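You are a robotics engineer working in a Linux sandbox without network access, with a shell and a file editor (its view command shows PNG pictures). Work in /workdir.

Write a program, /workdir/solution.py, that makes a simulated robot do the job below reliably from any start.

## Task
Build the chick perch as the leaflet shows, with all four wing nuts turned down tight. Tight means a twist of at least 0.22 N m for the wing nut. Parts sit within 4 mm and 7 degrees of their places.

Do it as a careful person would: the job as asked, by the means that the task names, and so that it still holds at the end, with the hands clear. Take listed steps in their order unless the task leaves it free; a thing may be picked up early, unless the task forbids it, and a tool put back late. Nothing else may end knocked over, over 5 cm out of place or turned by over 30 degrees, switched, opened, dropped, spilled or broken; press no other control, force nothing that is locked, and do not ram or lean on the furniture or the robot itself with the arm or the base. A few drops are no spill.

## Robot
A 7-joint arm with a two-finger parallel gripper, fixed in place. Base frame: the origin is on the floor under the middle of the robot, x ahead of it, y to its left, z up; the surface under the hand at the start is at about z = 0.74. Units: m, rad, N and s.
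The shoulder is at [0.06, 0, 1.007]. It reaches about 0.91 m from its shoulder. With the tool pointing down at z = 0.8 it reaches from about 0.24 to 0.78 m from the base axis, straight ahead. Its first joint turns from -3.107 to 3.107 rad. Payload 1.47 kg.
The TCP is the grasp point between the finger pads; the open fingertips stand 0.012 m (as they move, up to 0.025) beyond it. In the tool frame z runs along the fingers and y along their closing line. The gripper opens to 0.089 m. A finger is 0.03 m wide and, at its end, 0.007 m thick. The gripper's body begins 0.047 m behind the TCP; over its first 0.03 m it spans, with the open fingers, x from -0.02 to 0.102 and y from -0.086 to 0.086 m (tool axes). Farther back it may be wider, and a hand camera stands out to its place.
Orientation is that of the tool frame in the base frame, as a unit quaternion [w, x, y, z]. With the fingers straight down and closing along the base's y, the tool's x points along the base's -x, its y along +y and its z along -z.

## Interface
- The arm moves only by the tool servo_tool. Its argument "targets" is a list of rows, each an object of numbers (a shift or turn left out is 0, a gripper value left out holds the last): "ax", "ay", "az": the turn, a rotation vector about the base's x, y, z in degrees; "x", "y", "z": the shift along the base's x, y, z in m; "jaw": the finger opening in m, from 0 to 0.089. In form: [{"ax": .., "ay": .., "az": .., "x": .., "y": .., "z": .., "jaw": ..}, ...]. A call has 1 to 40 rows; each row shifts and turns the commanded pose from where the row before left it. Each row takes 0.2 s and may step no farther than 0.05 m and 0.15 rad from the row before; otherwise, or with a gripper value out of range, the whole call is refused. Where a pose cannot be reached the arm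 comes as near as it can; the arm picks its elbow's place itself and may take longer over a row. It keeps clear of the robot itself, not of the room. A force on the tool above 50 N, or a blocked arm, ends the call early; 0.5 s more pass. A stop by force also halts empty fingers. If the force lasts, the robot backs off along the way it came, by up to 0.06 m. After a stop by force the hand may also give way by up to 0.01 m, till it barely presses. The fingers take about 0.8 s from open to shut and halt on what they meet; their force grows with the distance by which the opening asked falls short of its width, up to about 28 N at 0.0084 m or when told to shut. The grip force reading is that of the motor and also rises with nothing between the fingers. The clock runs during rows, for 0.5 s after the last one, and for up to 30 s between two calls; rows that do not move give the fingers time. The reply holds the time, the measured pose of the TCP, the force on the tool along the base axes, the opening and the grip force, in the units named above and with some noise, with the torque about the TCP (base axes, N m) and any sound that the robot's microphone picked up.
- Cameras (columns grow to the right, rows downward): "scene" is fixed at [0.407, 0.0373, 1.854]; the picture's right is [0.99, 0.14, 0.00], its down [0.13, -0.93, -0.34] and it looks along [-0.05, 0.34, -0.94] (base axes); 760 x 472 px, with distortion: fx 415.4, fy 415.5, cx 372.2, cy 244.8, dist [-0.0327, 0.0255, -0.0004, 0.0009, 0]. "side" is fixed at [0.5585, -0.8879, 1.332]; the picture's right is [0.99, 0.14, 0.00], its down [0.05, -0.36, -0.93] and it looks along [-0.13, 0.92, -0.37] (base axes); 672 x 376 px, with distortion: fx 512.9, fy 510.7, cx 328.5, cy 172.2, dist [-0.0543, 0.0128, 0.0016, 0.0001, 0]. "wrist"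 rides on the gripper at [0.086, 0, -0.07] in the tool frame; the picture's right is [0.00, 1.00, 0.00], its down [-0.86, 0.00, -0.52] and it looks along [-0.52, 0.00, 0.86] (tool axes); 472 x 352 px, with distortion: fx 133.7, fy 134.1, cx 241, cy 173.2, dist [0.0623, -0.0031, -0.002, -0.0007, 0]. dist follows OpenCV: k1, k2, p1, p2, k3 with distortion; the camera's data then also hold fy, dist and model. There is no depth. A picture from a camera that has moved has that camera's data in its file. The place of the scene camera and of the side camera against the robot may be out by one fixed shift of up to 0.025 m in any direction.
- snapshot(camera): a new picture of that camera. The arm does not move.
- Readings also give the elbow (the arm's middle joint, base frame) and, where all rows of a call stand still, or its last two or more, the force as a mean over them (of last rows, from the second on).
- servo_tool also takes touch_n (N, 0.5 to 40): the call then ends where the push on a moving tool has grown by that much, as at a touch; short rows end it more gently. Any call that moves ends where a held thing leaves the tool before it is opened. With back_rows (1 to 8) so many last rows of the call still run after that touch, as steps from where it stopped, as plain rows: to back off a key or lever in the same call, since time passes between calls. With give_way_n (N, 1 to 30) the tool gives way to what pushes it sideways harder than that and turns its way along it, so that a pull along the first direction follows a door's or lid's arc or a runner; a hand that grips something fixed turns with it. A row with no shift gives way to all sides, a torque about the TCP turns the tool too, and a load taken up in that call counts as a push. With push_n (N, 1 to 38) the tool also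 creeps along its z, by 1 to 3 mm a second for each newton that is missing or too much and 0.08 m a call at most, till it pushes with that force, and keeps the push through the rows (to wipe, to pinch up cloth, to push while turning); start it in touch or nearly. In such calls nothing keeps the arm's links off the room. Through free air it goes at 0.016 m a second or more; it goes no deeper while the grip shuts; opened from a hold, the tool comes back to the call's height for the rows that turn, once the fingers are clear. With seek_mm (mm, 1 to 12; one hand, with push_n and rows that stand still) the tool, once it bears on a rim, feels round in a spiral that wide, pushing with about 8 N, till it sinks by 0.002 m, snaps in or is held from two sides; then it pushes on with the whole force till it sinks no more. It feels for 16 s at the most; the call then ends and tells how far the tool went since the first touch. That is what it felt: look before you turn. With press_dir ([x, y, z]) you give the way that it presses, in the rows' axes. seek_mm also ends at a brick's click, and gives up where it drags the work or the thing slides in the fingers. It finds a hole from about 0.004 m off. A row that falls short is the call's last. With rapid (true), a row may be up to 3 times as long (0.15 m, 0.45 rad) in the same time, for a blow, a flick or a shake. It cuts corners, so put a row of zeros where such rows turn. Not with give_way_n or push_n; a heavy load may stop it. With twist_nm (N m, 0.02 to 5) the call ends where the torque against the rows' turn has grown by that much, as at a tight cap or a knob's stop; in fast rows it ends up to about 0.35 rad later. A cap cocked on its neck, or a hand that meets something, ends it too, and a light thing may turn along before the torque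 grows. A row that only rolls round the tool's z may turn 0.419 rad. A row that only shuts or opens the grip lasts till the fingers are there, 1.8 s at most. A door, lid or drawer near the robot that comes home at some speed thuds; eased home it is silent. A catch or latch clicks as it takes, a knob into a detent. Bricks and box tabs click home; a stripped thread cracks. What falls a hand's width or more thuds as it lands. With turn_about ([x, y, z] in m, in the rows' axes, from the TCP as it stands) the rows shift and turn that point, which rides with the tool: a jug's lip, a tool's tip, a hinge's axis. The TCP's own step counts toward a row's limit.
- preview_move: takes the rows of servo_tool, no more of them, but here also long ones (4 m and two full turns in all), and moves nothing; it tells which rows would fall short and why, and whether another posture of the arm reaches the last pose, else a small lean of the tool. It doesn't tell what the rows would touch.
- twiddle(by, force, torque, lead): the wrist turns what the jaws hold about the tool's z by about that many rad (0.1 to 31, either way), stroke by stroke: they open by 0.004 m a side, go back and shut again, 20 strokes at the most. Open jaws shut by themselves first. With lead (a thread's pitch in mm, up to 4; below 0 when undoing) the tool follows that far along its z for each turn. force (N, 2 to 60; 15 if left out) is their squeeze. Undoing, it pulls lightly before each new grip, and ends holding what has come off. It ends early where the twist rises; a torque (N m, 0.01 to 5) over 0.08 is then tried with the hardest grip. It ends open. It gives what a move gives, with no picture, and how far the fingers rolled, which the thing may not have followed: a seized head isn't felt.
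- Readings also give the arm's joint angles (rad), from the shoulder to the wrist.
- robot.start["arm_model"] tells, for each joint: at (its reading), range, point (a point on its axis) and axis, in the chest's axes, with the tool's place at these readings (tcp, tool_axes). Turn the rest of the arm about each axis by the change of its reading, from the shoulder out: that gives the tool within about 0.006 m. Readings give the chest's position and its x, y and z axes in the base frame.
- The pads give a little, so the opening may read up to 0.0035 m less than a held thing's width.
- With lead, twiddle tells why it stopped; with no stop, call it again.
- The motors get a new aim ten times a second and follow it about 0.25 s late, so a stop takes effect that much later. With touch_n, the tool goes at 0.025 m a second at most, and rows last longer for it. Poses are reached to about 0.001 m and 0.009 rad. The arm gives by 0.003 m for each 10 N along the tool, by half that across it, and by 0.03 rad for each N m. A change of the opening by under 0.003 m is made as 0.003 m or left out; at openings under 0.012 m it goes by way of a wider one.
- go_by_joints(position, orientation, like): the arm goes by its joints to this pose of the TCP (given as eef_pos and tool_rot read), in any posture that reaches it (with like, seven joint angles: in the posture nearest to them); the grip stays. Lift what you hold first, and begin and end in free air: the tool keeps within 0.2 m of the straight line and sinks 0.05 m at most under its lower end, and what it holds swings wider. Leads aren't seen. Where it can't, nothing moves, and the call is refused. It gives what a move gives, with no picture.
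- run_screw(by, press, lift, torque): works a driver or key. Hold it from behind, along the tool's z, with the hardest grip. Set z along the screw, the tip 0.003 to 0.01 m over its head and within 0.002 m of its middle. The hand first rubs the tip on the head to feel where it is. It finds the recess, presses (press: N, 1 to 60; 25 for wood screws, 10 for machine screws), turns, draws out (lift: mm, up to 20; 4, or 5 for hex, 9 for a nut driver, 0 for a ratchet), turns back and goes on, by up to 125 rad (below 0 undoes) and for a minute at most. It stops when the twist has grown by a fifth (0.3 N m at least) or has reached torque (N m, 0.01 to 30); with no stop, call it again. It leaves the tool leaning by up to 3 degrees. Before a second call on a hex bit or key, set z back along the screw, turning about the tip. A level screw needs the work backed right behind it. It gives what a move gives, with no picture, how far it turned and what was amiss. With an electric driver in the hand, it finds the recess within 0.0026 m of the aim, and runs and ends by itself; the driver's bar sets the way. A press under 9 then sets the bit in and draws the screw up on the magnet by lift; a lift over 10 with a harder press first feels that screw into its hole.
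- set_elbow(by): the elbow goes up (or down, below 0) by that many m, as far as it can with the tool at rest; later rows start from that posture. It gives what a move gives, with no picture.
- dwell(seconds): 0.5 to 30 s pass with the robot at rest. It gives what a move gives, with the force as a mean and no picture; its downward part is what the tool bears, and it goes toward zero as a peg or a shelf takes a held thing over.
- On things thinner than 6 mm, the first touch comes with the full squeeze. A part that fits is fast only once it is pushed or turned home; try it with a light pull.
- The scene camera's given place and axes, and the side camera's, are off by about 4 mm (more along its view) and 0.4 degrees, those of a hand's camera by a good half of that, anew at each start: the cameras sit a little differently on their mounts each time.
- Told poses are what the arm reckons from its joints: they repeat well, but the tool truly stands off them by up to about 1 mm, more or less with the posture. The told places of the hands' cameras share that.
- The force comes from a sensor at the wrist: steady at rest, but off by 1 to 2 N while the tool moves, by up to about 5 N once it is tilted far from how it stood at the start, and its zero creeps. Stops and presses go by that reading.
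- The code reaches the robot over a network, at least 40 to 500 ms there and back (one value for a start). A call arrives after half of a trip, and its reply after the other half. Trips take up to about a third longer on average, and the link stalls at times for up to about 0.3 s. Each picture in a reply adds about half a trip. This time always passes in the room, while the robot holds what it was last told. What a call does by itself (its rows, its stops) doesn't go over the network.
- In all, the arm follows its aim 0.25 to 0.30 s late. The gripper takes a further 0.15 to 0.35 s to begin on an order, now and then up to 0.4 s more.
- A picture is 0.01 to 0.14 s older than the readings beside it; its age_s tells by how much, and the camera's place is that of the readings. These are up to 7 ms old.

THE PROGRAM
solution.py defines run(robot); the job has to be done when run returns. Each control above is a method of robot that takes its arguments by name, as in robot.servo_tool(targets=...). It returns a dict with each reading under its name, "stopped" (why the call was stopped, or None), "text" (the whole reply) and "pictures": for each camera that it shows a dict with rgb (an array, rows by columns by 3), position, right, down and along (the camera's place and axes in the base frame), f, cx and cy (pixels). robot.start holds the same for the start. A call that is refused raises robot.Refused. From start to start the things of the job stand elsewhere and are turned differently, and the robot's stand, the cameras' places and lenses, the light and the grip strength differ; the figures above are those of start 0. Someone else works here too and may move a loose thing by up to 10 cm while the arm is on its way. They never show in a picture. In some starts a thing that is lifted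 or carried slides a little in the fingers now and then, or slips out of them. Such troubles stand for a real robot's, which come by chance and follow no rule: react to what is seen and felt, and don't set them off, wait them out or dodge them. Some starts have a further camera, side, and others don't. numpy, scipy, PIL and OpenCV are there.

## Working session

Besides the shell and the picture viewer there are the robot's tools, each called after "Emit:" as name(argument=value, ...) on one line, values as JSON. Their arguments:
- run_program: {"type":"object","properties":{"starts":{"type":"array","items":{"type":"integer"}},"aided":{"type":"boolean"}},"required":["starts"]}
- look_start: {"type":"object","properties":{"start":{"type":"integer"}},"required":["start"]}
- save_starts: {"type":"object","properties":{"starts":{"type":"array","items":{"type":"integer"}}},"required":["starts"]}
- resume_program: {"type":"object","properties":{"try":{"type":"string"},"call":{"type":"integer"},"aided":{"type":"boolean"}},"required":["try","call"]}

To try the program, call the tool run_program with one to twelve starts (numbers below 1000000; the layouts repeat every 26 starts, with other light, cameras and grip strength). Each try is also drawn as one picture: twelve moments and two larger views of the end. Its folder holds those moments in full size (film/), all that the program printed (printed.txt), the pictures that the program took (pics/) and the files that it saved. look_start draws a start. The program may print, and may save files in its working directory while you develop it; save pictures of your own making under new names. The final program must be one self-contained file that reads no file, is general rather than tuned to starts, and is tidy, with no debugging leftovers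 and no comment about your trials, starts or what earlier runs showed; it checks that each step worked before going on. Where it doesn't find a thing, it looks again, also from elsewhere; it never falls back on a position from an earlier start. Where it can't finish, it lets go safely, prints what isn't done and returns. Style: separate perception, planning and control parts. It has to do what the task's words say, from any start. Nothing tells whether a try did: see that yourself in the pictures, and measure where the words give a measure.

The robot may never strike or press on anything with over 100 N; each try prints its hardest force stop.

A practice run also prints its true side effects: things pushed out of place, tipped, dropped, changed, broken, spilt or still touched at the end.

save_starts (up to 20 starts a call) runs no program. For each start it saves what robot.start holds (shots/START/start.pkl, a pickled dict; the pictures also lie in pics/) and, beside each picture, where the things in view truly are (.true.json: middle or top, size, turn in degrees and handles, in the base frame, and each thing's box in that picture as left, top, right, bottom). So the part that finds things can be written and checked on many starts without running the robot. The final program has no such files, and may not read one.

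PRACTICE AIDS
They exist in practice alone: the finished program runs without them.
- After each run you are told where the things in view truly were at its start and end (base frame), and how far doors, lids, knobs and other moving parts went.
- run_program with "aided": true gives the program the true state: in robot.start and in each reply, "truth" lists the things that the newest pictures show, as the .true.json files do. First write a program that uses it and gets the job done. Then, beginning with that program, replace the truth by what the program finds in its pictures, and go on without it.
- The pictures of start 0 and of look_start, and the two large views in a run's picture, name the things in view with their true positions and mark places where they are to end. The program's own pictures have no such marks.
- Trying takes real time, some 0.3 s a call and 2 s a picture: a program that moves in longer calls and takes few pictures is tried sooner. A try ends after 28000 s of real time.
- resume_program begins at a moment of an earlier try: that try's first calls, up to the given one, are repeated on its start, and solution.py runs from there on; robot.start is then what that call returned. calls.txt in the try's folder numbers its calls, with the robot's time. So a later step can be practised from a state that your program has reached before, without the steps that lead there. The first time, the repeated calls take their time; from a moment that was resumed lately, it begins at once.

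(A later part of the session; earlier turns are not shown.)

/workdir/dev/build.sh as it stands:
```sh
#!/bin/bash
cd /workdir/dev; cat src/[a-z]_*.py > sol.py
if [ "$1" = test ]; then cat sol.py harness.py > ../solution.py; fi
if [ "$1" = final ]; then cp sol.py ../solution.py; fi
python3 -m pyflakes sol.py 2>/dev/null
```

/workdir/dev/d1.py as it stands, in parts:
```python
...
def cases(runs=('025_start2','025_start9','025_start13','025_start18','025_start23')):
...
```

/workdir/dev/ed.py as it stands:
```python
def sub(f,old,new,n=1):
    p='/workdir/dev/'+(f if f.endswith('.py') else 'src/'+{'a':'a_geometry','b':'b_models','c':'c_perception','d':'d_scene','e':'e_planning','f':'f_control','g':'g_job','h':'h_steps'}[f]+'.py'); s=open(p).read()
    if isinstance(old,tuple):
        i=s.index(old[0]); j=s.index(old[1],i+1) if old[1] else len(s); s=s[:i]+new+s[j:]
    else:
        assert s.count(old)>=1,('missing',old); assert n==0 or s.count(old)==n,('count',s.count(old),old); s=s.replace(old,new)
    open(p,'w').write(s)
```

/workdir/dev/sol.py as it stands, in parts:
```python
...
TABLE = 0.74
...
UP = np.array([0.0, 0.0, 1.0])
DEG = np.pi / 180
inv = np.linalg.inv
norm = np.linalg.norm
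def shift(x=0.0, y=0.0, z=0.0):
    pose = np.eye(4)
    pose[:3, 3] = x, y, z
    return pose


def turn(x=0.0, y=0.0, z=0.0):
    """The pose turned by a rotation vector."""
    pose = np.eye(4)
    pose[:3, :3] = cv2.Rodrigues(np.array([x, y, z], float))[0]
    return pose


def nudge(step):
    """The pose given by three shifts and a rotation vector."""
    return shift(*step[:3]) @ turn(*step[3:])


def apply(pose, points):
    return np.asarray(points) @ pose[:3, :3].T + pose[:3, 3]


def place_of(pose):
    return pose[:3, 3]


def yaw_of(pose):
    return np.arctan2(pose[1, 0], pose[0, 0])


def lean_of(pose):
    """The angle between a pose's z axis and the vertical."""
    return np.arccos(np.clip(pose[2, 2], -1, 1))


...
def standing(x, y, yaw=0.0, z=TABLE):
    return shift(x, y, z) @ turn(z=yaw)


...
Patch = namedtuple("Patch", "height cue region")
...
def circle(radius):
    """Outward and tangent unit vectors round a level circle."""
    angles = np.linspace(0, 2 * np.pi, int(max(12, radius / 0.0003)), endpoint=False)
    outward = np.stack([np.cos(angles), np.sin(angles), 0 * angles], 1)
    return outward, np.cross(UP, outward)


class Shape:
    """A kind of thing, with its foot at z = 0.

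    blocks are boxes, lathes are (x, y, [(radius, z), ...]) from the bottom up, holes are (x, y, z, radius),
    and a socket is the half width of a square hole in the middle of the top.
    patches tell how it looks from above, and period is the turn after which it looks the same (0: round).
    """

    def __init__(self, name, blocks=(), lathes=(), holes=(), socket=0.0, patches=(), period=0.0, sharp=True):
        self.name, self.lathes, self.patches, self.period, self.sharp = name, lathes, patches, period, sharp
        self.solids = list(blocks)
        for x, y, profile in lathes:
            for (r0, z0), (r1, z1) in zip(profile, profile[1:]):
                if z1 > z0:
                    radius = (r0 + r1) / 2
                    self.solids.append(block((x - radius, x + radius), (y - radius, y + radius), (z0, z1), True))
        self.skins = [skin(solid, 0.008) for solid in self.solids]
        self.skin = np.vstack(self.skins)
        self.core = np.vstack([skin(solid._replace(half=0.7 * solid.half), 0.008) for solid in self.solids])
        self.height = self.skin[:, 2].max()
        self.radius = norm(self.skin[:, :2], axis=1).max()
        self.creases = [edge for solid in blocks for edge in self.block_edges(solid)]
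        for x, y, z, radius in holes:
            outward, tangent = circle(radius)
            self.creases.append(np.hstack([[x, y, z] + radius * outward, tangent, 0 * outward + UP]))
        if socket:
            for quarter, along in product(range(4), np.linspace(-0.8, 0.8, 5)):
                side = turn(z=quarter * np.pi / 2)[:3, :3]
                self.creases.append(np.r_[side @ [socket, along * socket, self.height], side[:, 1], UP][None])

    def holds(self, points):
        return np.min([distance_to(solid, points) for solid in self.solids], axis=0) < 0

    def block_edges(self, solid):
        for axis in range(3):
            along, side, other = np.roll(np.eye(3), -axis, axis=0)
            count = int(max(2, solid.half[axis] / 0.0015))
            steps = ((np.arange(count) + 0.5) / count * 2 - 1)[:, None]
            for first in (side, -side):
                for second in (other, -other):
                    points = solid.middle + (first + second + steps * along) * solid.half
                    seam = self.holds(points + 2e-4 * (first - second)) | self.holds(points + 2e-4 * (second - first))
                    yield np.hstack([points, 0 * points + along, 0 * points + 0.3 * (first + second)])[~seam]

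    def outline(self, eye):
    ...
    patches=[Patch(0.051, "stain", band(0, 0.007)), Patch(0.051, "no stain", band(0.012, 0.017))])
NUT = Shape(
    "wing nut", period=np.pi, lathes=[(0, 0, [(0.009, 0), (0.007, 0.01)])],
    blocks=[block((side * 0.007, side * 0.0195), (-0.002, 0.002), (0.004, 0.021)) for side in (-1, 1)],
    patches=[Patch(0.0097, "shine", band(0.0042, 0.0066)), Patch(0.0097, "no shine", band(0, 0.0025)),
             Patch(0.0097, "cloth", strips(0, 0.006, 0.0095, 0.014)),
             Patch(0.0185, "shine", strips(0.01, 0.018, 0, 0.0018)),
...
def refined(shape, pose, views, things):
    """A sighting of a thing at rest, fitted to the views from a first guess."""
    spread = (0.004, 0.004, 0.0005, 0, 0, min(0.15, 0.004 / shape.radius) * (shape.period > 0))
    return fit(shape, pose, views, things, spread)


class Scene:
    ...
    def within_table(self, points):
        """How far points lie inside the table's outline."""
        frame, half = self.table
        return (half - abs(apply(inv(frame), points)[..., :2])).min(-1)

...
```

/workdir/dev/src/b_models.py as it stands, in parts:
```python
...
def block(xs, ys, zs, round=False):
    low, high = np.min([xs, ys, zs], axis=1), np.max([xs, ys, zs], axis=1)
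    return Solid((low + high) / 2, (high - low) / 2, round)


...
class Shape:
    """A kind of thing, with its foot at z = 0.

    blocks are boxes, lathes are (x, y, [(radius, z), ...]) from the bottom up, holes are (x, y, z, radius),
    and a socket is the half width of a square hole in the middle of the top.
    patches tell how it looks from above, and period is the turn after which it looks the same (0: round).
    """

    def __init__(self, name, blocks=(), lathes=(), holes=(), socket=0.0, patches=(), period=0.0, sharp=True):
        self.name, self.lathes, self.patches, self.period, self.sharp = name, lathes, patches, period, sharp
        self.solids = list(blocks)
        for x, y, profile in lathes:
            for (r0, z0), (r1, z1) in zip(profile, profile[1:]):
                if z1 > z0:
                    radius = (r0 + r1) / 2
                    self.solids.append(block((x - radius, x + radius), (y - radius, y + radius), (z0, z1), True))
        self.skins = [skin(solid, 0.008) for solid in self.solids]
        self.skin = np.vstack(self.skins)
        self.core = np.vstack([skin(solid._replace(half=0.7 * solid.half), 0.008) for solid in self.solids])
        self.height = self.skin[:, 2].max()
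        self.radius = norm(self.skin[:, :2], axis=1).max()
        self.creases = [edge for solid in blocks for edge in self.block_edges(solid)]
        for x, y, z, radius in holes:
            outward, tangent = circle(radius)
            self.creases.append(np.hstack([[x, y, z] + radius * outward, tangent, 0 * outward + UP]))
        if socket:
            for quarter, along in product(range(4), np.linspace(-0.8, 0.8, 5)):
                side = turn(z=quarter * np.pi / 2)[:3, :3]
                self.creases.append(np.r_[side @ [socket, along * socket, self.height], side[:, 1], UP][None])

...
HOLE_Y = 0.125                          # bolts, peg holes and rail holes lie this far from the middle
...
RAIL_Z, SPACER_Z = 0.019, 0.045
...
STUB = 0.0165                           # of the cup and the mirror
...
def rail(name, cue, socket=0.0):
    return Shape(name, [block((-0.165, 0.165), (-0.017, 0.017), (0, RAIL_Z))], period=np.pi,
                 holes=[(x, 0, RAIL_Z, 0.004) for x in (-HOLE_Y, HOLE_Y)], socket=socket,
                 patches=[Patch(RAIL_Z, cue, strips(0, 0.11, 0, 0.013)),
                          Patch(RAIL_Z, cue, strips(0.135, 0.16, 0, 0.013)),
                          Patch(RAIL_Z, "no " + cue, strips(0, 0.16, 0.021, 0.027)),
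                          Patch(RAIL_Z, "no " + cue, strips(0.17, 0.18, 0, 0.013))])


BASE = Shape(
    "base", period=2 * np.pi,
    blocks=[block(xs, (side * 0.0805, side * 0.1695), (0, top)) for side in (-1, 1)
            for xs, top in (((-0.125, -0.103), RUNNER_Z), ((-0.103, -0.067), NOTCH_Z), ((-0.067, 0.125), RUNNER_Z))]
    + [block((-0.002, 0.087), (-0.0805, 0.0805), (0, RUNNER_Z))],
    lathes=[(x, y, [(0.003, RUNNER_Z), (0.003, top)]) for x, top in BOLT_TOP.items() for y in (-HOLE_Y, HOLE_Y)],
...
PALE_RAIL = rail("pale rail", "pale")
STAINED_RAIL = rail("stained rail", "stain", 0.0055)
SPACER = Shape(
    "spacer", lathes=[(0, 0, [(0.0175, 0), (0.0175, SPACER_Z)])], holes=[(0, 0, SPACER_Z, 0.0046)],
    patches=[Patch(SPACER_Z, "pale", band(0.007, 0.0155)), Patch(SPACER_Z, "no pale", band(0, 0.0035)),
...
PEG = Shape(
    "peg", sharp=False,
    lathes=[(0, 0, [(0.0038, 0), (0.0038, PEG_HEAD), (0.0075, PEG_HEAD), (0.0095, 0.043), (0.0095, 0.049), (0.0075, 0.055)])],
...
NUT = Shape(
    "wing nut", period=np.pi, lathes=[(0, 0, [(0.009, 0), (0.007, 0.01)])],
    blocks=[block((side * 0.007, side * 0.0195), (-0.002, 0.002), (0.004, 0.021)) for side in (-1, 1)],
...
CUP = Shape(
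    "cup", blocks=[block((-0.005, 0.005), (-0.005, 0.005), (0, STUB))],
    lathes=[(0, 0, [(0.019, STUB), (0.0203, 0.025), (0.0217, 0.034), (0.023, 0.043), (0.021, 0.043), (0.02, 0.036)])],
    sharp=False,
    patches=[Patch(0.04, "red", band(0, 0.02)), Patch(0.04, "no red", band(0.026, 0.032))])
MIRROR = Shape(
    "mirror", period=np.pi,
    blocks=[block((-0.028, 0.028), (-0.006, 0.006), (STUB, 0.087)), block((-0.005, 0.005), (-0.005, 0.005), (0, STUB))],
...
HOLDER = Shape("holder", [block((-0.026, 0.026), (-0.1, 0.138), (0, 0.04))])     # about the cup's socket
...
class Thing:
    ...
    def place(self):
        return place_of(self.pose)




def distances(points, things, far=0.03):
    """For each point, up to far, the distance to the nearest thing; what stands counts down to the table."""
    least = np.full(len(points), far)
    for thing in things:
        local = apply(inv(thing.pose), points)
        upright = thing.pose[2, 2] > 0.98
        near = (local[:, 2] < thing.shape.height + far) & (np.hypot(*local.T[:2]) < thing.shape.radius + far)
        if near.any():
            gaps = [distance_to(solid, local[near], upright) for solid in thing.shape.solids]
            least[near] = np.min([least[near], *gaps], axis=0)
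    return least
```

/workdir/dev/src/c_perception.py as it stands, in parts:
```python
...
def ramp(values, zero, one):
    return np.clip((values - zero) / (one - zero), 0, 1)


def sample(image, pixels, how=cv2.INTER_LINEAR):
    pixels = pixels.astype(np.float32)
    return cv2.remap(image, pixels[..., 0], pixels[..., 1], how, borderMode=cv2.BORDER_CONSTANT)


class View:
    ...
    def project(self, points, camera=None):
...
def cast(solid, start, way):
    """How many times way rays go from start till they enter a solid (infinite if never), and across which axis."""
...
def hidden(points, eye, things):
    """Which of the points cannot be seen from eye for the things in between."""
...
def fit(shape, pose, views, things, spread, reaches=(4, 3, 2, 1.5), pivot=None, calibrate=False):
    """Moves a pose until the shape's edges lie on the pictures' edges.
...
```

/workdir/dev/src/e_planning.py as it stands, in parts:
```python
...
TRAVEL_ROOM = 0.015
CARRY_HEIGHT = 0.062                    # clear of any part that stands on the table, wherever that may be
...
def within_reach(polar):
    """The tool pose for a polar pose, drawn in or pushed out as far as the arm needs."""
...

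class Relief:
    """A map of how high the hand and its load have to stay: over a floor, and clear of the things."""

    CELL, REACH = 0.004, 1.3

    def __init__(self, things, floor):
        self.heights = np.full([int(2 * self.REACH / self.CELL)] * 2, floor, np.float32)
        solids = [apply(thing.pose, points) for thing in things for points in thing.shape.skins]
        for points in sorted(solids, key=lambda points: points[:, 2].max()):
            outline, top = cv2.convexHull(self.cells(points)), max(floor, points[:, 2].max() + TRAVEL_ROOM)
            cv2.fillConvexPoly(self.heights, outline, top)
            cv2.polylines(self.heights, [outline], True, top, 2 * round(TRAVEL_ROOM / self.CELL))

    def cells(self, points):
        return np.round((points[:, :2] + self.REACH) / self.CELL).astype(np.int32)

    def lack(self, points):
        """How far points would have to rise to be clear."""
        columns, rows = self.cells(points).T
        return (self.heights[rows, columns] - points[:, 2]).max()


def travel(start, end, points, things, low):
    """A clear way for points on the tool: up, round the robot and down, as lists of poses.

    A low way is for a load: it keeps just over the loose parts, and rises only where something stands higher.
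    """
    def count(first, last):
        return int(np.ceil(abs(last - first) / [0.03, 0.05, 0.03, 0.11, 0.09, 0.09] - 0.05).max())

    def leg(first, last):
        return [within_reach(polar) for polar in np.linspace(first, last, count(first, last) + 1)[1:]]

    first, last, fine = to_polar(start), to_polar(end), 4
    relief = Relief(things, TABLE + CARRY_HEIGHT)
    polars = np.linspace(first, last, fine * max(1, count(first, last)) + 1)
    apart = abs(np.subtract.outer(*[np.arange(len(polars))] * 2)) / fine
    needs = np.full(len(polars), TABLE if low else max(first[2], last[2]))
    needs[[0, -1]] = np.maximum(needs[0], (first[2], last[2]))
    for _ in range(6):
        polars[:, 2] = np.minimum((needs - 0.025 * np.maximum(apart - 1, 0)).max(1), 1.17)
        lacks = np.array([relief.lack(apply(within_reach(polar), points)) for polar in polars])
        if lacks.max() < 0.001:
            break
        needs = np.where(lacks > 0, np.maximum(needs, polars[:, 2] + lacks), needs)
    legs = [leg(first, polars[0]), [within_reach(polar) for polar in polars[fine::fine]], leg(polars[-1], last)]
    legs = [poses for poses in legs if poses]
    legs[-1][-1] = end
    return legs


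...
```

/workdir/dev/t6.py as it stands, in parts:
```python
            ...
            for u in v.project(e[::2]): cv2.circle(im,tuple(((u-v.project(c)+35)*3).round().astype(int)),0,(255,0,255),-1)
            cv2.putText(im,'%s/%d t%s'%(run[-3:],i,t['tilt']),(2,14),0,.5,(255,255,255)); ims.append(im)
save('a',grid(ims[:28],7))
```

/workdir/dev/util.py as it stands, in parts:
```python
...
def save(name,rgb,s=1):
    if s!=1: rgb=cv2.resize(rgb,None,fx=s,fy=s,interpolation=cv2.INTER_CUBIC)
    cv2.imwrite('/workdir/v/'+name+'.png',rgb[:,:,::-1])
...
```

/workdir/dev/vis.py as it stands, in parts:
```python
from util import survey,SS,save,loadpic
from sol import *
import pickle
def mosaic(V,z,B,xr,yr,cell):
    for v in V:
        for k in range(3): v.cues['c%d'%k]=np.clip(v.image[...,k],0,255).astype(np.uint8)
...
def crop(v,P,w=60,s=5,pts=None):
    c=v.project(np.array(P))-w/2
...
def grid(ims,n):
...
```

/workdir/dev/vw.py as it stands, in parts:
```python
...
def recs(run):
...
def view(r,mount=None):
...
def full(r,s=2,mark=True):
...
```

View /workdir/v/a.png

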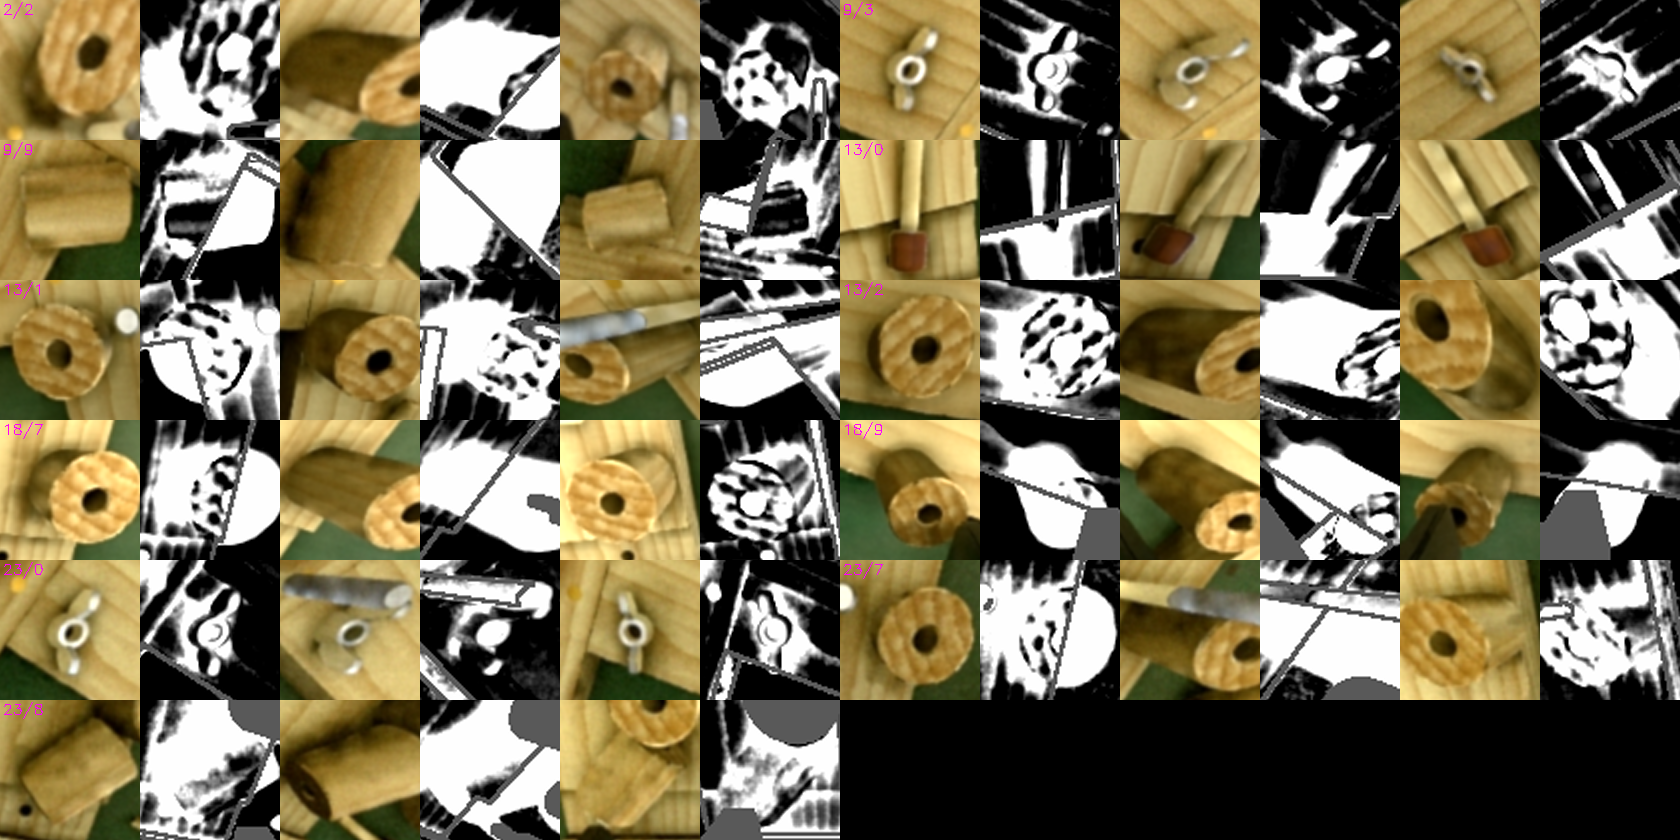

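```bash
cd /workdir/dev; cat > /tmp/e.py <<'EOF'
import sys,re; sys.path.insert(0,'/workdir/dev')
from ed import sub
# Relief moves to the models
s=open('src/e_planning.py').read(); i=s.index('class Relief:'); j=s.index('def travel(')
open('src/e_planning.py','w').write(s[:i]+s[j:])
sub('e','Relief(things, TABLE + CARRY_HEIGHT)','Relief(things, TABLE + CARRY_HEIGHT, TRAVEL_ROOM)')
sub('e','relief.lack(apply(within_reach(polar), points))','relief.lack(apply(within_reach(polar), points)).max()')
sub('b','\n\n\n\n\ndef distances','\n\n\ndef distances')
open('src/b_models.py','a').write('''

class Relief:
    """A map of the heights of things over a floor, each grown by a margin."""

    CELL, REACH = 0.003, 1.3

    def __init__(self, things, floor=TABLE, margin=0.0):
        self.heights = np.full([int(2 * self.REACH / self.CELL)] * 2, floor, np.float32)
        solids = [apply(thing.pose, points) for thing in things for points in thing.shape.skins]
        for points in sorted(solids, key=lambda points: points[:, 2].max()):
            outline, top = cv2.convexHull(self.cells(points)), max(floor, points[:, 2].max() + margin)
            cv2.fillConvexPoly(self.heights, outline, top)
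            if margin:
                cv2.polylines(self.heights, [outline], True, top, 2 * round(margin / self.CELL))

    def cells(self, points):
        return np.round((points[..., :2] + self.REACH) / self.CELL).astype(np.int32).clip(0, len(self.heights) - 1)

    def lack(self, points):
        """How far each point would have to rise to be clear."""
        cells = self.cells(points)
        return self.heights[cells[..., 1], cells[..., 0]] - points[..., 2]
''')
sub('b','''    patches tell how it looks from above, and period is the turn after which it looks the same (0: round).
    """

    def __init__(self, name, blocks=(), lathes=(), holes=(), socket=0.0, patches=(), period=0.0, sharp=True):
        self.name, self.lathes, self.patches, self.period, self.sharp = name, lathes, patches, period, sharp
''','''    patches tell how it looks from above, and period is the turn after which it looks the same (0: round).
    leans are the turns about its x axis, in degrees, at which it lies still.
    """

    def __init__(self, name, blocks=(), lathes=(), holes=(), socket=0.0, patches=(), period=0.0, sharp=True, leans=(0,)):
        self.name, self.lathes, self.patches, self.period, self.sharp = name, lathes, patches, period, sharp
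        self.leans = np.array(leans) * DEG
''')
sub('b','''        self.radius = norm(self.skin[:, :2], axis=1).max()
''','''        self.radius = norm(self.skin[:, :2], axis=1).max()
        self.middle = self.height / 2 * UP
''')
sub('b','''            self.creases.append(np.hstack([[x, y, z] + radius * outward, tangent, 0 * outward + UP]))''','''            self.creases.append(np.hstack([[x, y, z] + radius * outward, tangent, 0 * outward + (UP if z else -UP)]))''')
sub('b','''(0, RAIL_Z))], period=np.pi,
                 holes=[(x, 0, RAIL_Z, 0.004) for x in (-HOLE_Y, HOLE_Y)]''','''(0, RAIL_Z))], period=np.pi, leans=(0, 90),
                 holes=[(x, 0, z, 0.004) for x in (-HOLE_Y, HOLE_Y) for z in (0, RAIL_Z)]''')
sub('b','''    "spacer", lathes=[(0, 0, [(0.0175, 0), (0.0175, SPACER_Z)])], holes=[(0, 0, SPACER_Z, 0.0046)],''','''    "spacer", leans=(0, 90),
    lathes=[(0, 0, [(0.0175, 0), (0.0175, SPACER_Z)])], holes=[(0, 0, z, 0.0046) for z in (0, SPACER_Z)],''')
sub('b','"peg", sharp=False,','"peg", sharp=False, leans=(0, 82),')
sub('b','"wing nut", period=np.pi, lathes','"wing nut", period=np.pi, leans=(0, 101, 115, 180), lathes')
sub('b','''    "cup", blocks=[block((-0.005, 0.005), (-0.005, 0.005), (0, STUB))],''','''    "cup", sharp=False, leans=(0, 48, 85, 180), blocks=[block((-0.005, 0.005), (-0.005, 0.005), (0, STUB))],''')
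sub('b','''(0.02, 0.036)])],
    sharp=False,''','''(0.02, 0.036)])],''')
sub('b','"mirror", period=np.pi,','"mirror", period=np.pi, leans=(0, 90),')
sub('b','''        return place_of(self.pose)
''','''        return place_of(self.pose)

    @property
    def middle(self):
        return apply(self.pose, self.shape.middle)
''')
EOF
python3 /tmp/e.py; ./build.sh
cat > hs.py <<'EOF'
PLAIN = (BASE, HOLDER, PALE_RAIL, STAINED_RAIL)         # things with large faces of one colour
EVEN = 0.35                                             # how odd a spot counts that cannot be judged


class Clues:
    """What a view shows that the known things do not account for."""

    def __init__(self, view, things, within_table):
        self.view = view
        eye, rays = place_of(view.camera), view.rays()
        depth = (TABLE - eye[2]) / np.minimum(rays[:, 2], -0.01)
        faces = np.where(within_table(eye + depth[:, None] * rays) > 0, 1, 0)
        for index, thing in enumerate(things):
            into, size = inv(thing.pose), np.hypot(thing.shape.radius, thing.shape.height / 2)
            near = np.flatnonzero(norm(np.cross(rays, thing.middle - eye), axis=1) < size)
            for solid in thing.shape.solids:
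                entry, axis = cast(solid, apply(into, eye), rays[near] @ into[:3, :3].T)
                first = entry < depth[near]
                depth[near[first]] = entry[first]
                faces[near[first]] = (2 + 3 * index + axis[first]) * (thing.shape in PLAIN)
        depth, faces = (layer.reshape(view.free.shape) * view.free for layer in (depth, faces))
        odd = 1 - view.cues["cloth"] / 255
        for face in np.unique(faces[faces > 1]):
            colours = view.colour[faces == face]
            odd[faces == face] = ramp(norm((colours - np.median(colours, 0)) * [1, 0.7, 0.45], axis=1), 0.08, 0.25)
        known = (ndimage.minimum_filter(faces, 3) == ndimage.maximum_filter(faces, 3)) & (faces > 0)
        log = np.log(view.image + 25)
        across, down = (cv2.Sobel(log, cv2.CV_32F, *order, scale=1 / 8) for order in ((1, 0), (0, 1)))
        slopes = np.dstack([(across ** 2 - down ** 2).sum(2), 2 * (across * down).sum(2)])
        size = norm(slopes, axis=2, keepdims=True) + 1e-9
        slopes = cv2.GaussianBlur(slopes / size * ramp(np.sqrt(size), 0.02, 0.16), (0, 0), 0.7)
        self.layers = np.dstack([depth, np.where(known, odd, EVEN), slopes]).astype(np.float32)

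    def at(self, points):
        """For rows of points: their pixels, whether they are in sight, how odd they look and the edges there."""
        pixels = self.view.project(points)
        layers = sample(self.layers, pixels)
        seen = norm(points - place_of(self.view.camera), axis=-1) < np.minimum(layers[..., 0] + 0.004, 0.36)
        return pixels, seen, layers[..., 1], layers[..., 2:]


@lru_cache(maxsize=None)
def aspects(shape, count=400):
    """Directions all round a shape, and for each the points and tangents of the edges that show from there."""
    heights, angles = np.linspace(-1, 1, count + 2)[1:-1], 2.39996 * np.arange(count)
    directions = np.c_[np.sqrt(1 - heights ** 2)[:, None] * np.c_[np.cos(angles), np.sin(angles)], heights]
    table = []
    for eye in shape.middle + directions * (0.14 + shape.radius):
        edges = shape.outline(eye)
        edges = edges[~hidden(edges[:, :3] + 0.001 * edges[:, 6:], eye, [(shape, np.eye(4))])]
        table.append(edges[np.linspace(0, len(edges) - 1, 56).astype(int), :6] - np.r_[shape.middle, 0, 0, 0])
    return directions, np.array(table, np.float32)


def likeness(shape, turns, middles, clues, edges=True):
    """How well the clues bear out each of many poses, given as rotation matrices and the places of the middle."""
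    back = turns.transpose(0, 2, 1)
    inside = (shape.core[np.linspace(0, len(shape.core) - 1, 24).astype(int)] - shape.middle) @ back + middles[:, None]
    directions, table = aspects(shape)
    sums = np.zeros((4, len(turns)))
    for clue in clues:
        _, seen, odd, _ = clue.at(inside)
        sums[:2] += (seen * odd).mean(1), seen.mean(1)
        if edges:
            towards = ((place_of(clue.view.camera) - middles)[:, None] @ turns)[:, 0]
            outline = table[np.argmax(towards @ directions.T, 1)]
            points = outline[..., :3] @ back + middles[:, None]
            pixels, seen, _, slopes = clue.at(points)
            x, y = np.moveaxis(clue.view.project(points + 0.001 * outline[..., 3:] @ back) - pixels, -1, 0)
            agreement = (slopes[..., 0] * (y * y - x * x) - slopes[..., 1] * 2 * x * y) / (x * x + y * y + 1e-9)
            sums[2:] += (seen * agreement).mean(1), seen.mean(1)
    return sums[0] / (sums[1] + 0.5), sums[2] / (sums[3] + 0.5)


def search(shape, clues, things, middle, span, chains=240):
    """The pose near middle, lying any way, that the clues bear out best: random guesses, bettered step by step."""
    random = np.random.default_rng(len(things))
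    relief = Relief([thing for thing in things if thing.loose or thing.shape is not STAINED_RAIL])
    skin = shape.skin[::len(shape.skin) // 120 + 1] - shape.middle
    levers = np.array([norm(np.delete(skin, axis, 1), axis=1).max() for axis in range(3)])

    def rated(turns, middles, edges=True):
        points = (skin @ turns.transpose(0, 2, 1)) * [0.85, 0.85, 1] + middles[:, None]
        middles[:, 2] += relief.lack(points).max(1)
        odd, edge = likeness(shape, turns, middles, clues, edges)
        return odd ** 2 * (edge + 0.1)

    steps = np.arange(-span, span, 0.003)
    spots = np.dstack([*np.meshgrid(middle[0] + steps, middle[1] + steps), np.zeros([len(steps)] * 2)])
    spots[..., 2] = relief.lack(spots) + 0.004
    _, seen, odd, _ = map(np.array, zip(*(clue.at(spots) for clue in clues)))
    odds = cv2.GaussianBlur((seen * odd).sum(0) / (seen.sum(0) + 0.5), (0, 0), 1).ravel() ** 6 + 1e-12
    count = 50 * chains
    middles = spots.reshape(-1, 3)[random.choice(len(odds), count, p=odds / odds.sum())]
    askew = random.random(count) < 0.4
    rolls = askew | (shape.period == 0)
    leans = np.where(askew & (random.random(count) < 0.5), np.arccos(random.uniform(-1, 1, count)), random.choice(shape.leans, count))
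    angles = np.c_[random.uniform(0, 2 * np.pi, count), leans, random.uniform(0, 2 * np.pi, count) * rolls * (shape.radius < 0.1)]
    turns = Rotation.from_euler("ZXZ", angles).as_matrix()
    keep = np.argsort(-rated(turns, middles, False))[:count // 3]
    turns, middles, askew, rolls = turns[keep], middles[keep], askew[keep], rolls[keep]
    scores = rated(turns, middles)
    for pace, alive in zip(np.geomspace(0.006, 0.0007, 36), np.geomspace(4 * chains, chains / 6, 36).astype(int)):
        keep = np.argsort(-scores * np.where(askew, 0.9, 1))[:alive]
        turns, middles, askew, rolls, scores = turns[keep], middles[keep], askew[keep], rolls[keep], scores[keep]
        for _ in range(2):
            noise = random.normal(0, pace, (alive, 6)) * random.random((alive, 6))
            own = Rotation.from_rotvec(noise[:, :3] / levers * np.c_[askew, askew, rolls]).as_matrix()
            new_turns = Rotation.from_rotvec(noise[:, 3:4] / levers.max() * UP).as_matrix() @ turns @ own
            new_middles = middles + np.c_[noise[:, 4:], np.zeros(alive)]
            new_scores = rated(new_turns, new_middles)
            better = new_scores > scores
            turns[better], middles[better], scores[better] = new_turns[better], new_middles[better], new_scores[better]
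    out=[]
    for index in np.argsort(-scores * np.where(askew, 0.9, 1)):
        pose = shift(*middles[index])
        pose[:3, :3] = turns[index]
        out.append((pose @ shift(*-shape.middle), scores[index], askew[index]))
    return out
EOF
cat > d2.py <<'EOF'
from d1 import *
import time
want=sys.argv[1].split(',') if len(sys.argv)>1 else None
for run,k,s,at,RR,things,sc,t in cases():
    if want and s.name not in want: continue
    if not t: continue
    t0=time.time(); V=[view(r) for r in RR]; C=[Clues(v,things,sc.within_table) for v in V]; t1=time.time()
    o=search(s,C,things,apply(at,s.middle),0.22); p,score,ask=o[0]
    e=(apply(p,s.middle)-t['centre'])*1e3
    print(run[9:],k,s.name[:6],'d%.0f z%.0f t%s'%(norm((apply(at,s.middle)-t['centre'])[:2])*1e3,t['centre'][2]*1e3-740,t['tilt']),'| s%.2f'%score,'A' if ask else '','t%.0f'%(lean_of(p)/DEG),e.round(0).astype(int),'BAD' if norm(e)>4 else '','%.0fs'%(time.time()-t0),flush=True)
EOF
timeout 550 python3 d2.py spacer
```

```text
2 1 spacer d82 z18 t90 | s0.63  t90 [ 0 -2 -1]  2s
2 2 spacer d41 z60 t0 | s0.27  t0 [0 0 1]  3s
2 4 spacer d55 z18 t90 | s0.62  t90 [ 1 -2 -1]  2s
2 6 spacer d93 z18 t90 | s0.53  t90 [ 0 -1 -1]  2s
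2 10 spacer d89 z22 t0 | s0.57  t0 [ 0 -1  1]  3s
9 1 spacer d61 z18 t90 | s0.63  t90 [ 0  0 -1]  2s
9 2 spacer d71 z18 t90 | s0.52  t90 [ 0 -1 -1]  2s
9 4 spacer d85 z18 t90 | s0.57  t90 [ 0  0 -1]  3s
9 8 spacer d86 z22 t0 | s0.54  t90 [-149   65   -5] BAD 2s
9 9 spacer d20 z55 t91 | s0.18  t90 [0 2 2]  3s
9 11 spacer d125 z18 t90 | s0.54  t90 [-1  1 -1]  2s
13 1 spacer d30 z60 t0 | s0.40  t0 [1 0 1]  3s
13 2 spacer d32 z60 t0 | s0.39  t0 [1 0 1]  3s
13 4 spacer d65 z22 t0 | s0.67  t0 [ 0 -1  1]  3s
13 5 spacer d70 z18 t90 | s0.54  t0 [-155  -29    5] BAD 3s
13 10 spacer d81 z18 t90 | s0.62  t90 [ 1 -1 -1]  2s
18 2 spacer d68 z22 t0 | s0.55  t0 [ 1 -1  1]  2s
18 5 spacer d30 z22 t0 | s0.60  t0 [ 2 -1  1]  3s
18 7 spacer d50 z60 t0 | s0.38  t0 [1 0 2]  3s
18 8 spacer d73 z22 t180 | s0.59  t0 [ 1 -1  1]  2s
18 9 spacer d73 z60 t0 | s0.40  t0 [1 0 2]  4s
23 1 spacer d77 z18 t90 | s0.59  t90 [ 0 -2 -1]  3s
23 2 spacer d50 z22 t0 | s0.52  t0 [-1 -2  1]  3s
23 3 spacer d77 z22 t0 | s0.60  t0 [-1 -2  1]  2s
23 4 spacer d52 z18 t90 | s0.58  t90 [ 0 -2 -1]  2s
23 7 spacer d31 z60 t0 | s0.41  t0 [ 0 -2  1]  3s
23 8 spacer d59 z56 t90 | s0.24  t90 [ 0 -2  0]  3s
```

```bash
cd /workdir/dev; timeout 570 python3 d2.py "peg,wing nut,cup,mirror,pale rail,stained rail" | sort -k3,3 -s
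```

```text
2 3 cup d168 z21 t85 | s0.43  t48 [ 11 -17  -5] BAD 3s
9 5 cup d12 z59 t0 | s0.60  t0 [0 1 2]  3s
13 3 cup d26 z56 t48 | s0.55  t48 [0 0 1]  3s
18 3 cup d38 z59 t0 | s0.65  t0 [ 2 -1  2]  3s
23 6 cup d56 z58 t48 | s0.45  t48 [ 0 -2  0]  3s
2 0 mirror d136 z6 t90 | s0.51  t90 [0 0 0]  2s
9 6 mirror d30 z46 t90 | s0.52  t90 [1 1 0]  2s
13 6 mirror d193 z6 t90 | s0.42  t90 [1 0 0]  3s
18 10 mirror d47 z17 t90 | s0.51 A t95 [ 2 -1  3]  2s
23 10 mirror d12 z50 t89 | s0.31 A t101 [-14   5   6] BAD 3s
9 15 pale r d21 z47 t0 | s0.13  t90 [ -28 -199    9] BAD 4s
13 13 pale r d28 z9 t0 | s0.70  t0 [1 0 1]  3s
23 12 pale r d18 z47 t0 | s0.20  t0 [  29 -109    1] BAD 3s
2 8 peg d175 z8 t82 | s0.28  t82 [-59 -66  -1] BAD 3s
9 0 peg d190 z8 t82 | s0.30  t82 [ 1  3 -1]  2s
9 10 peg d152 z8 t82 | s0.55  t82 [-1 -1  0]  3s
13 0 peg d23 z42 t98 | s0.39 A t101 [1 2 0]  3s
13 7 peg d72 z8 t82 | s0.36  t82 [ 0  1 -1]  3s
18 0 peg d134 z8 t82 | s0.62  t82 [0 1 0]  3s
18 4 peg d3 z8 t82 | s0.62  t82 [ 1 -1 -1]  2s
23 5 peg d48 z8 t82 | s0.62  t82 [ 0 -2  0]  2s
23 9 peg d33 z8 t82 | s0.61  t82 [-1 -1  0]  2s
2 11 staine d42 z45 t173 | s0.41 A t172 [21 -1 -3] BAD 3s
9 13 staine d16 z47 t0 | s0.26  t0 [37 82  2] BAD 3s
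9 14 staine d104 z17 t90 | s0.07  t0 [ -7 -39  38] BAD 3s
13 11 staine d31 z55 t90 | s0.40  t90 [ 0 -1  0]  3s
13 12 staine d69 z17 t90 | s0.54  t90 [ 0 -1  0]  3s
18 11 staine d61 z28 t0 | s0.36  t0 [3 0 3]  3s
23 11 staine d33 z9 t0 | s0.61  t0 [ 1 -2  1]  2s
2 5 wing n d61 z10 t0 | s0.28 A t104 [-182   88    8] BAD 2s
2 7 wing n d107 z6 t115 | s0.33 A t152 [ -81 -121    6] BAD 3s
2 9 wing n d59 z7 t101 | s0.34 A t45 [-60 -16   6] BAD 2s
9 3 wing n d61 z48 t0 | s0.15  t115 [  1 146  -2] BAD 3s
9 7 wing n d47 z10 t0 | s0.28 A t120 [-64 -60  52] BAD 2s
9 12 wing n d199 z10 t0 | s0.27 A t21 [-140   95    3] BAD 3s
13 8 wing n d69 z10 t0 | s0.23 A t91 [-40 -68   8] BAD 3s
13 9 wing n d92 z7 t101 | s0.20  t0 [-15  -1   4] BAD 3s
18 1 wing n d66 z10 t0 | s0.11  t180 [-115  -44    1] BAD 3s
18 6 wing n d74 z7 t101 | s0.22  t101 [2 0 1]  3s
23 0 wing n d68 z48 t0 | s0.15  t115 [-19  48  -3] BAD 3s
```

```bash
cd /workdir/dev; cat > d3.py <<'EOF'
from d1 import *
ims=[]; W=int(sys.argv[2])
for run,k,s,at,RR,things,sc,t in cases():
    if t and (s.name==sys.argv[1] or '%s/%d'%(run[9:],k) in sys.argv[1].split(',')):
        row=[]
        V=sorted([view(r) for r in RR],key=lambda v:norm(place_of(v.camera)-t['centre']))
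        V=[v for v in V if sample(v.free,v.project(np.array([[t['centre']]])),0)[0,0]]
        for v in V[:2]:
            su=Clues(v,things,sc.within_table); S=max(1,160//W)
            a=crop(v,t['centre'],W,S); v.image=np.dstack([su.layers[...,1]*196]*3); row+=[a,crop(v,t['centre'],W,S)]
        while len(row)<4: row.append(row[0]*0)
        im=np.hstack(row); cv2.putText(im,'%s/%d t%s'%(run[9:],k,t['tilt']),(2,14),0,.5,(255,0,255)); ims.append(im)
save('a',grid(ims[:16],2))
EOF
python3 d3.py "wing nut" 53
```

```text
(no output)
```

View /workdir/v/a.png

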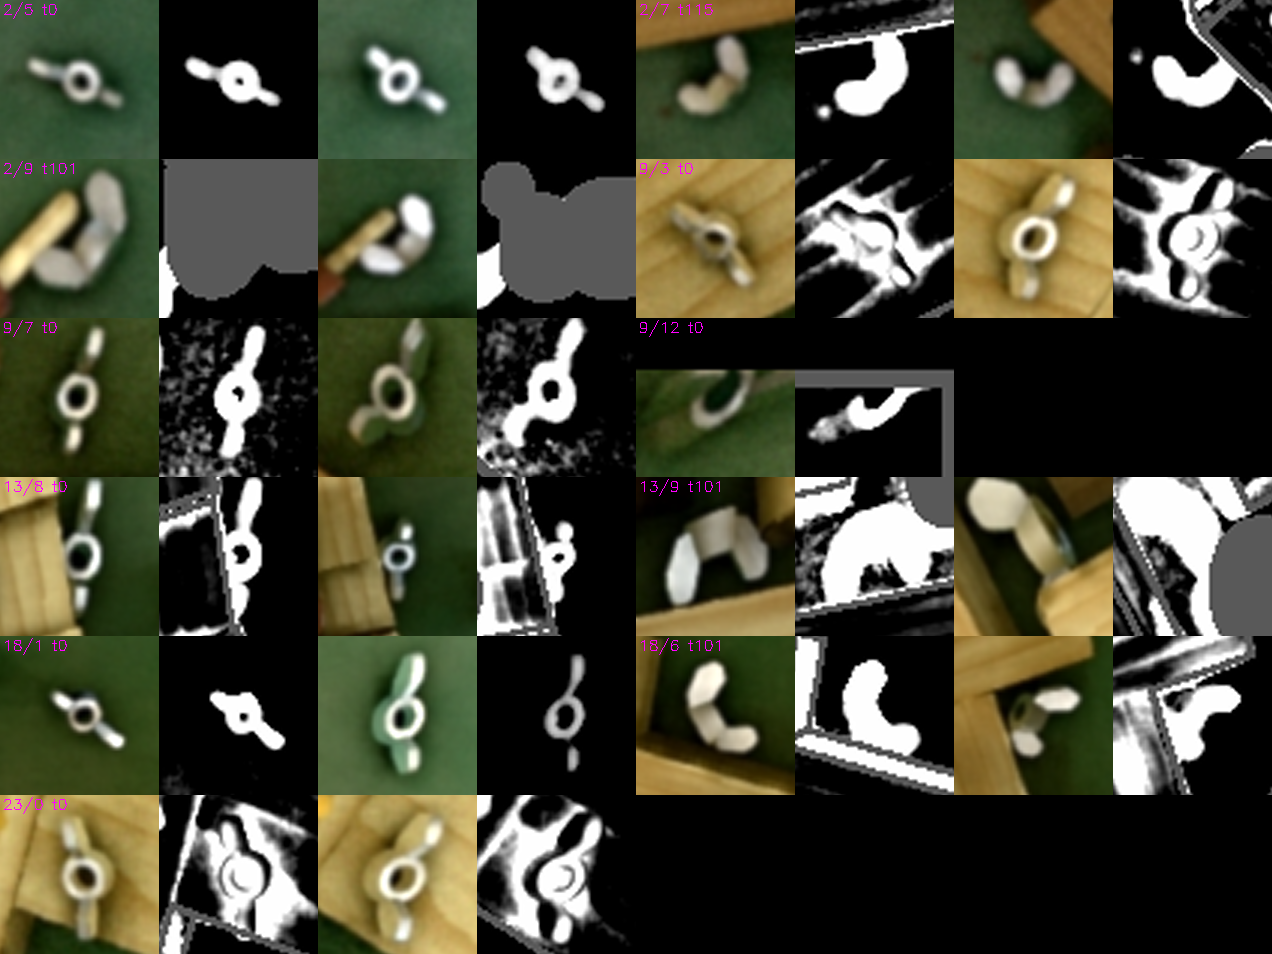

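```bash
cd /workdir/dev; cat > d4.py <<'EOF'
from d1 import *
ims=[]
for run,k,s,at,RR,things,sc,t in cases():
    if t and s is NUT and t['tilt']>90:
        V=sorted([view(r) for r in RR],key=lambda v:norm(place_of(v.camera)-t['centre']))
        V=[v for v in V if sample(v.free,v.project(np.array([[t['centre']]])),0)[0,0]]
        print(run,k,t)
        for v in V[:3]:
            X,Z=np.meshgrid(np.arange(-.028,.028,.0002),np.arange(.02,-.02,-.0002))
            P=apply(shift(*t['centre'])@turn(z=t['yaw']*DEG),np.dstack([X,Z,0*X-.001]))
            im=np.clip(sample(v.image,v.project(P),cv2.INTER_CUBIC)*1.3,0,255).astype(np.uint8)
            for x in range(15,280,25):
                for y in range(0,200,25): cv2.circle(im,(x,y),1 if (x,y)!=(140,100) else 3,(255,0,255),-1)
            cv2.putText(im,'%s/%d'%(run[9:],k),(2,14),0,.5,(255,0,255)); ims.append(im)
save('a',grid(ims,6))
EOF
python3 d4.py
```

```text
025_start2 7 {'name': 'wing nut', 'centre': [0.498, 0.296, 0.746], 'size': [0.039, 0.018, 0.021], 'yaw': -5.0, 'tilt': 115, 'foot_top_z': [0.734, 0.759]}
025_start2 9 {'name': 'wing nut', 'centre': [0.465, 0.216, 0.747], 'size': [0.039, 0.018, 0.021], 'yaw': 170.0, 'tilt': 101, 'foot_top_z': [0.733, 0.761]}
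025_start13 9 {'name': 'wing nut', 'centre': [0.583, -0.138, 0.747], 'size': [0.039, 0.018, 0.021], 'yaw': 8.0, 'tilt': 101, 'foot_top_z': [0.733, 0.761]}
025_start18 6 {'name': 'wing nut', 'centre': [0.33, 0.544, 0.747], 'size': [0.039, 0.018, 0.021], 'yaw': 88.0, 'tilt': 101, 'foot_top_z': [0.733, 0.761]}
```

View /workdir/v/a.png

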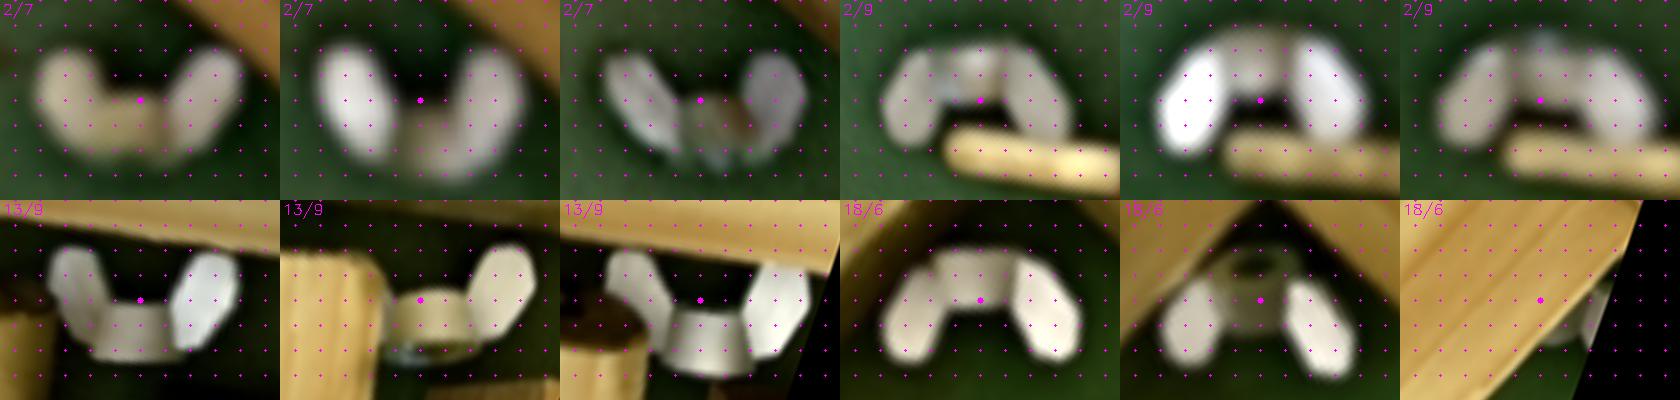

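```bash
cd /workdir/dev; cat > d5.py <<'EOF'
# upright nut fit accuracy on stored close views
from vw import *
E=[];S=[];H=[]
for run in ['024_start132','024_start134','024_start138','024_start150','023_start1']:
    R=recs(run)
    for i,r in enumerate(R[:-1]):
        ts=[t for t in (r['truth'] or []) if t['name']=='wing nut' and t['tilt']<3]
        if r['held'] and r['held'][0]=='wing nut':
            v=view(r); p=r['tool']@r['held'][1]; t=[t for t in ts if norm(t['centre']-apply(p,NUT.middle))<.01]
            if t:
                q,s=fit(NUT,p,[v],[],(0.0005,0.0002,0.003,0,0,0),(5,3,2,1.5),pivot=v.tool); H.append([(apply(q,NUT.middle)-t[0]['centre'])[2]*1e3,s])
            continue
        for t in ts:
            if t['centre'][2]<.76 and norm(np.array(t['centre'])[:2]-r['tool'][:2,3])<.004 and not r['held']:
                V=[view(R[i-1]),view(r)]; p=standing(*t['centre'][:2],t['yaw']*DEG)@nudge([.001,-.001,0,0,0,.05])
                q,s=refined(NUT,p,V,[]); E.append([*(apply(inv(standing(*t['centre'][:2],t['yaw']*DEG)),place_of(q))*1e3),(yaw_of(q)/DEG-t['yaw']+90)%180-90,s])
E=np.array(E);H=np.array(H); print(len(E),E.mean(0).round(2),E.std(0).round(2),E[:,-1].min().round(2)); print('held',len(H),H.mean(0).round(2),H.std(0).round(2))
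EOF
python3 d5.py; cat > /tmp/e.py <<'EOF'
import sys,re; sys.path.insert(0,'/workdir/dev')
from ed import sub
sub('b',('class Shape:','    def holds('),'''class Shape:
    """A kind of thing, with its foot at z = 0.

    blocks are boxes, lathes are (x, y, [(radius, z), ...]) from the bottom up, holes are (x, y, z, radius),
    and a socket is the half width of a square hole in the middle of the top.
    plates, as (half thickness, [(x, z), ...]), give the true edges where the blocks only come near them.
    patches tell how it looks from above, and period is the turn after which it looks the same (0: round).
    leans are the turns about its x axis, in degrees, at which it lies still.
    """

    def __init__(self, name, blocks=(), lathes=(), plates=(), holes=(), socket=0.0,
                 patches=(), period=0.0, sharp=True, leans=(0,)):
        self.name, self.lathes, self.patches, self.period, self.sharp = name, lathes, patches, period, sharp
        self.leans = np.array(leans) * DEG
        self.solids = list(blocks)
        for x, y, profile in lathes:
            for (r0, z0), (r1, z1) in zip(profile, profile[1:]):
                if z1 > z0:
                    radius = (r0 + r1) / 2
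                    self.solids.append(block((x - radius, x + radius), (y - radius, y + radius), (z0, z1), True))
        self.skins = [skin(solid, 0.008) for solid in self.solids]
        self.skin = np.vstack(self.skins)
        self.core = np.vstack([skin(solid._replace(half=0.7 * solid.half), 0.008) for solid in self.solids])
        self.height = self.skin[:, 2].max()
        self.radius = norm(self.skin[:, :2], axis=1).max()
        self.middle = self.height / 2 * UP
        self.creases = ([edge for plate in plates for edge in plate_edges(*plate)]
                        or [edge for solid in blocks for edge in self.block_edges(solid)])
        for x, y, z, radius in holes:
            outward, tangent = circle(radius)
            self.creases.append(np.hstack([[x, y, z] + radius * outward, tangent, 0 * outward + (UP if z else -UP)]))
        if socket:
            for quarter, along in product(range(4), np.linspace(-0.8, 0.8, 5)):
                side = turn(z=quarter * np.pi / 2)[:3, :3]
                self.creases.append(np.r_[side @ [socket, along * socket, self.height], side[:, 1], UP][None])

''')
sub('b','class Shape:','''def plate_edges(half, corners):
    """Rows of point, tangent and outward vector along both rims of an upright plate."""
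    for face in (-half, half):
        rim = np.insert(np.array(corners), 1, face, axis=1)
        for start, end in zip(rim, rim[1:]):
            count = int(max(1, norm(end - start) / 0.002))
            points = start + (np.arange(count)[:, None] + 0.5) / count * (end - start)
            outward = (points - rim.mean(0)) / 0.02 + [0, 0.3 * np.sign(face), 0]
            yield np.hstack([points, 0 * points + (end - start) / norm(end - start), outward])


class Shape:''')
sub('b',('NUT = Shape(','    patches=[Patch(0.0097'),'''WING = np.array([(0.01, 0.0008), (0.0185, 0.0105), (0.0194, 0.0175), (0.0164, 0.0206), (0.012, 0.02), (0.0066, 0.0098)])
NUT = Shape(
    "wing nut", period=np.pi, leans=(0, 101, 115, 180),
    lathes=[(0, 0, [(0.009, 0), (0.007, 0.01)])], holes=[(0, 0, 0.01, 0.0036)],
    blocks=[block(side * np.array(xs), (-0.002, 0.002), zs) for side in (-1, 1)
            for xs, zs in (((0.008, 0.0135), (0.005, 0.013)), ((0.012, 0.0192), (0.0115, 0.0204)))],
    plates=[(0.002, WING * [side, 1]) for side in (-1, 1)],
''')
EOF
python3 /tmp/e.py; ./build.sh; python3 d5.py
```

```text
16 [ 0.42 -0.05  0.1   1.31  0.69] [1.06 0.48 0.06 2.72 0.12] 0.41
held 30 [1.09 0.48] [0.86 0.11]
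16 [ 0.33 -0.21  0.11  1.51  0.81] [0.8  0.43 0.1  3.01 0.18] 0.42
held 30 [1.08 0.63] [1.08 0.12]
```

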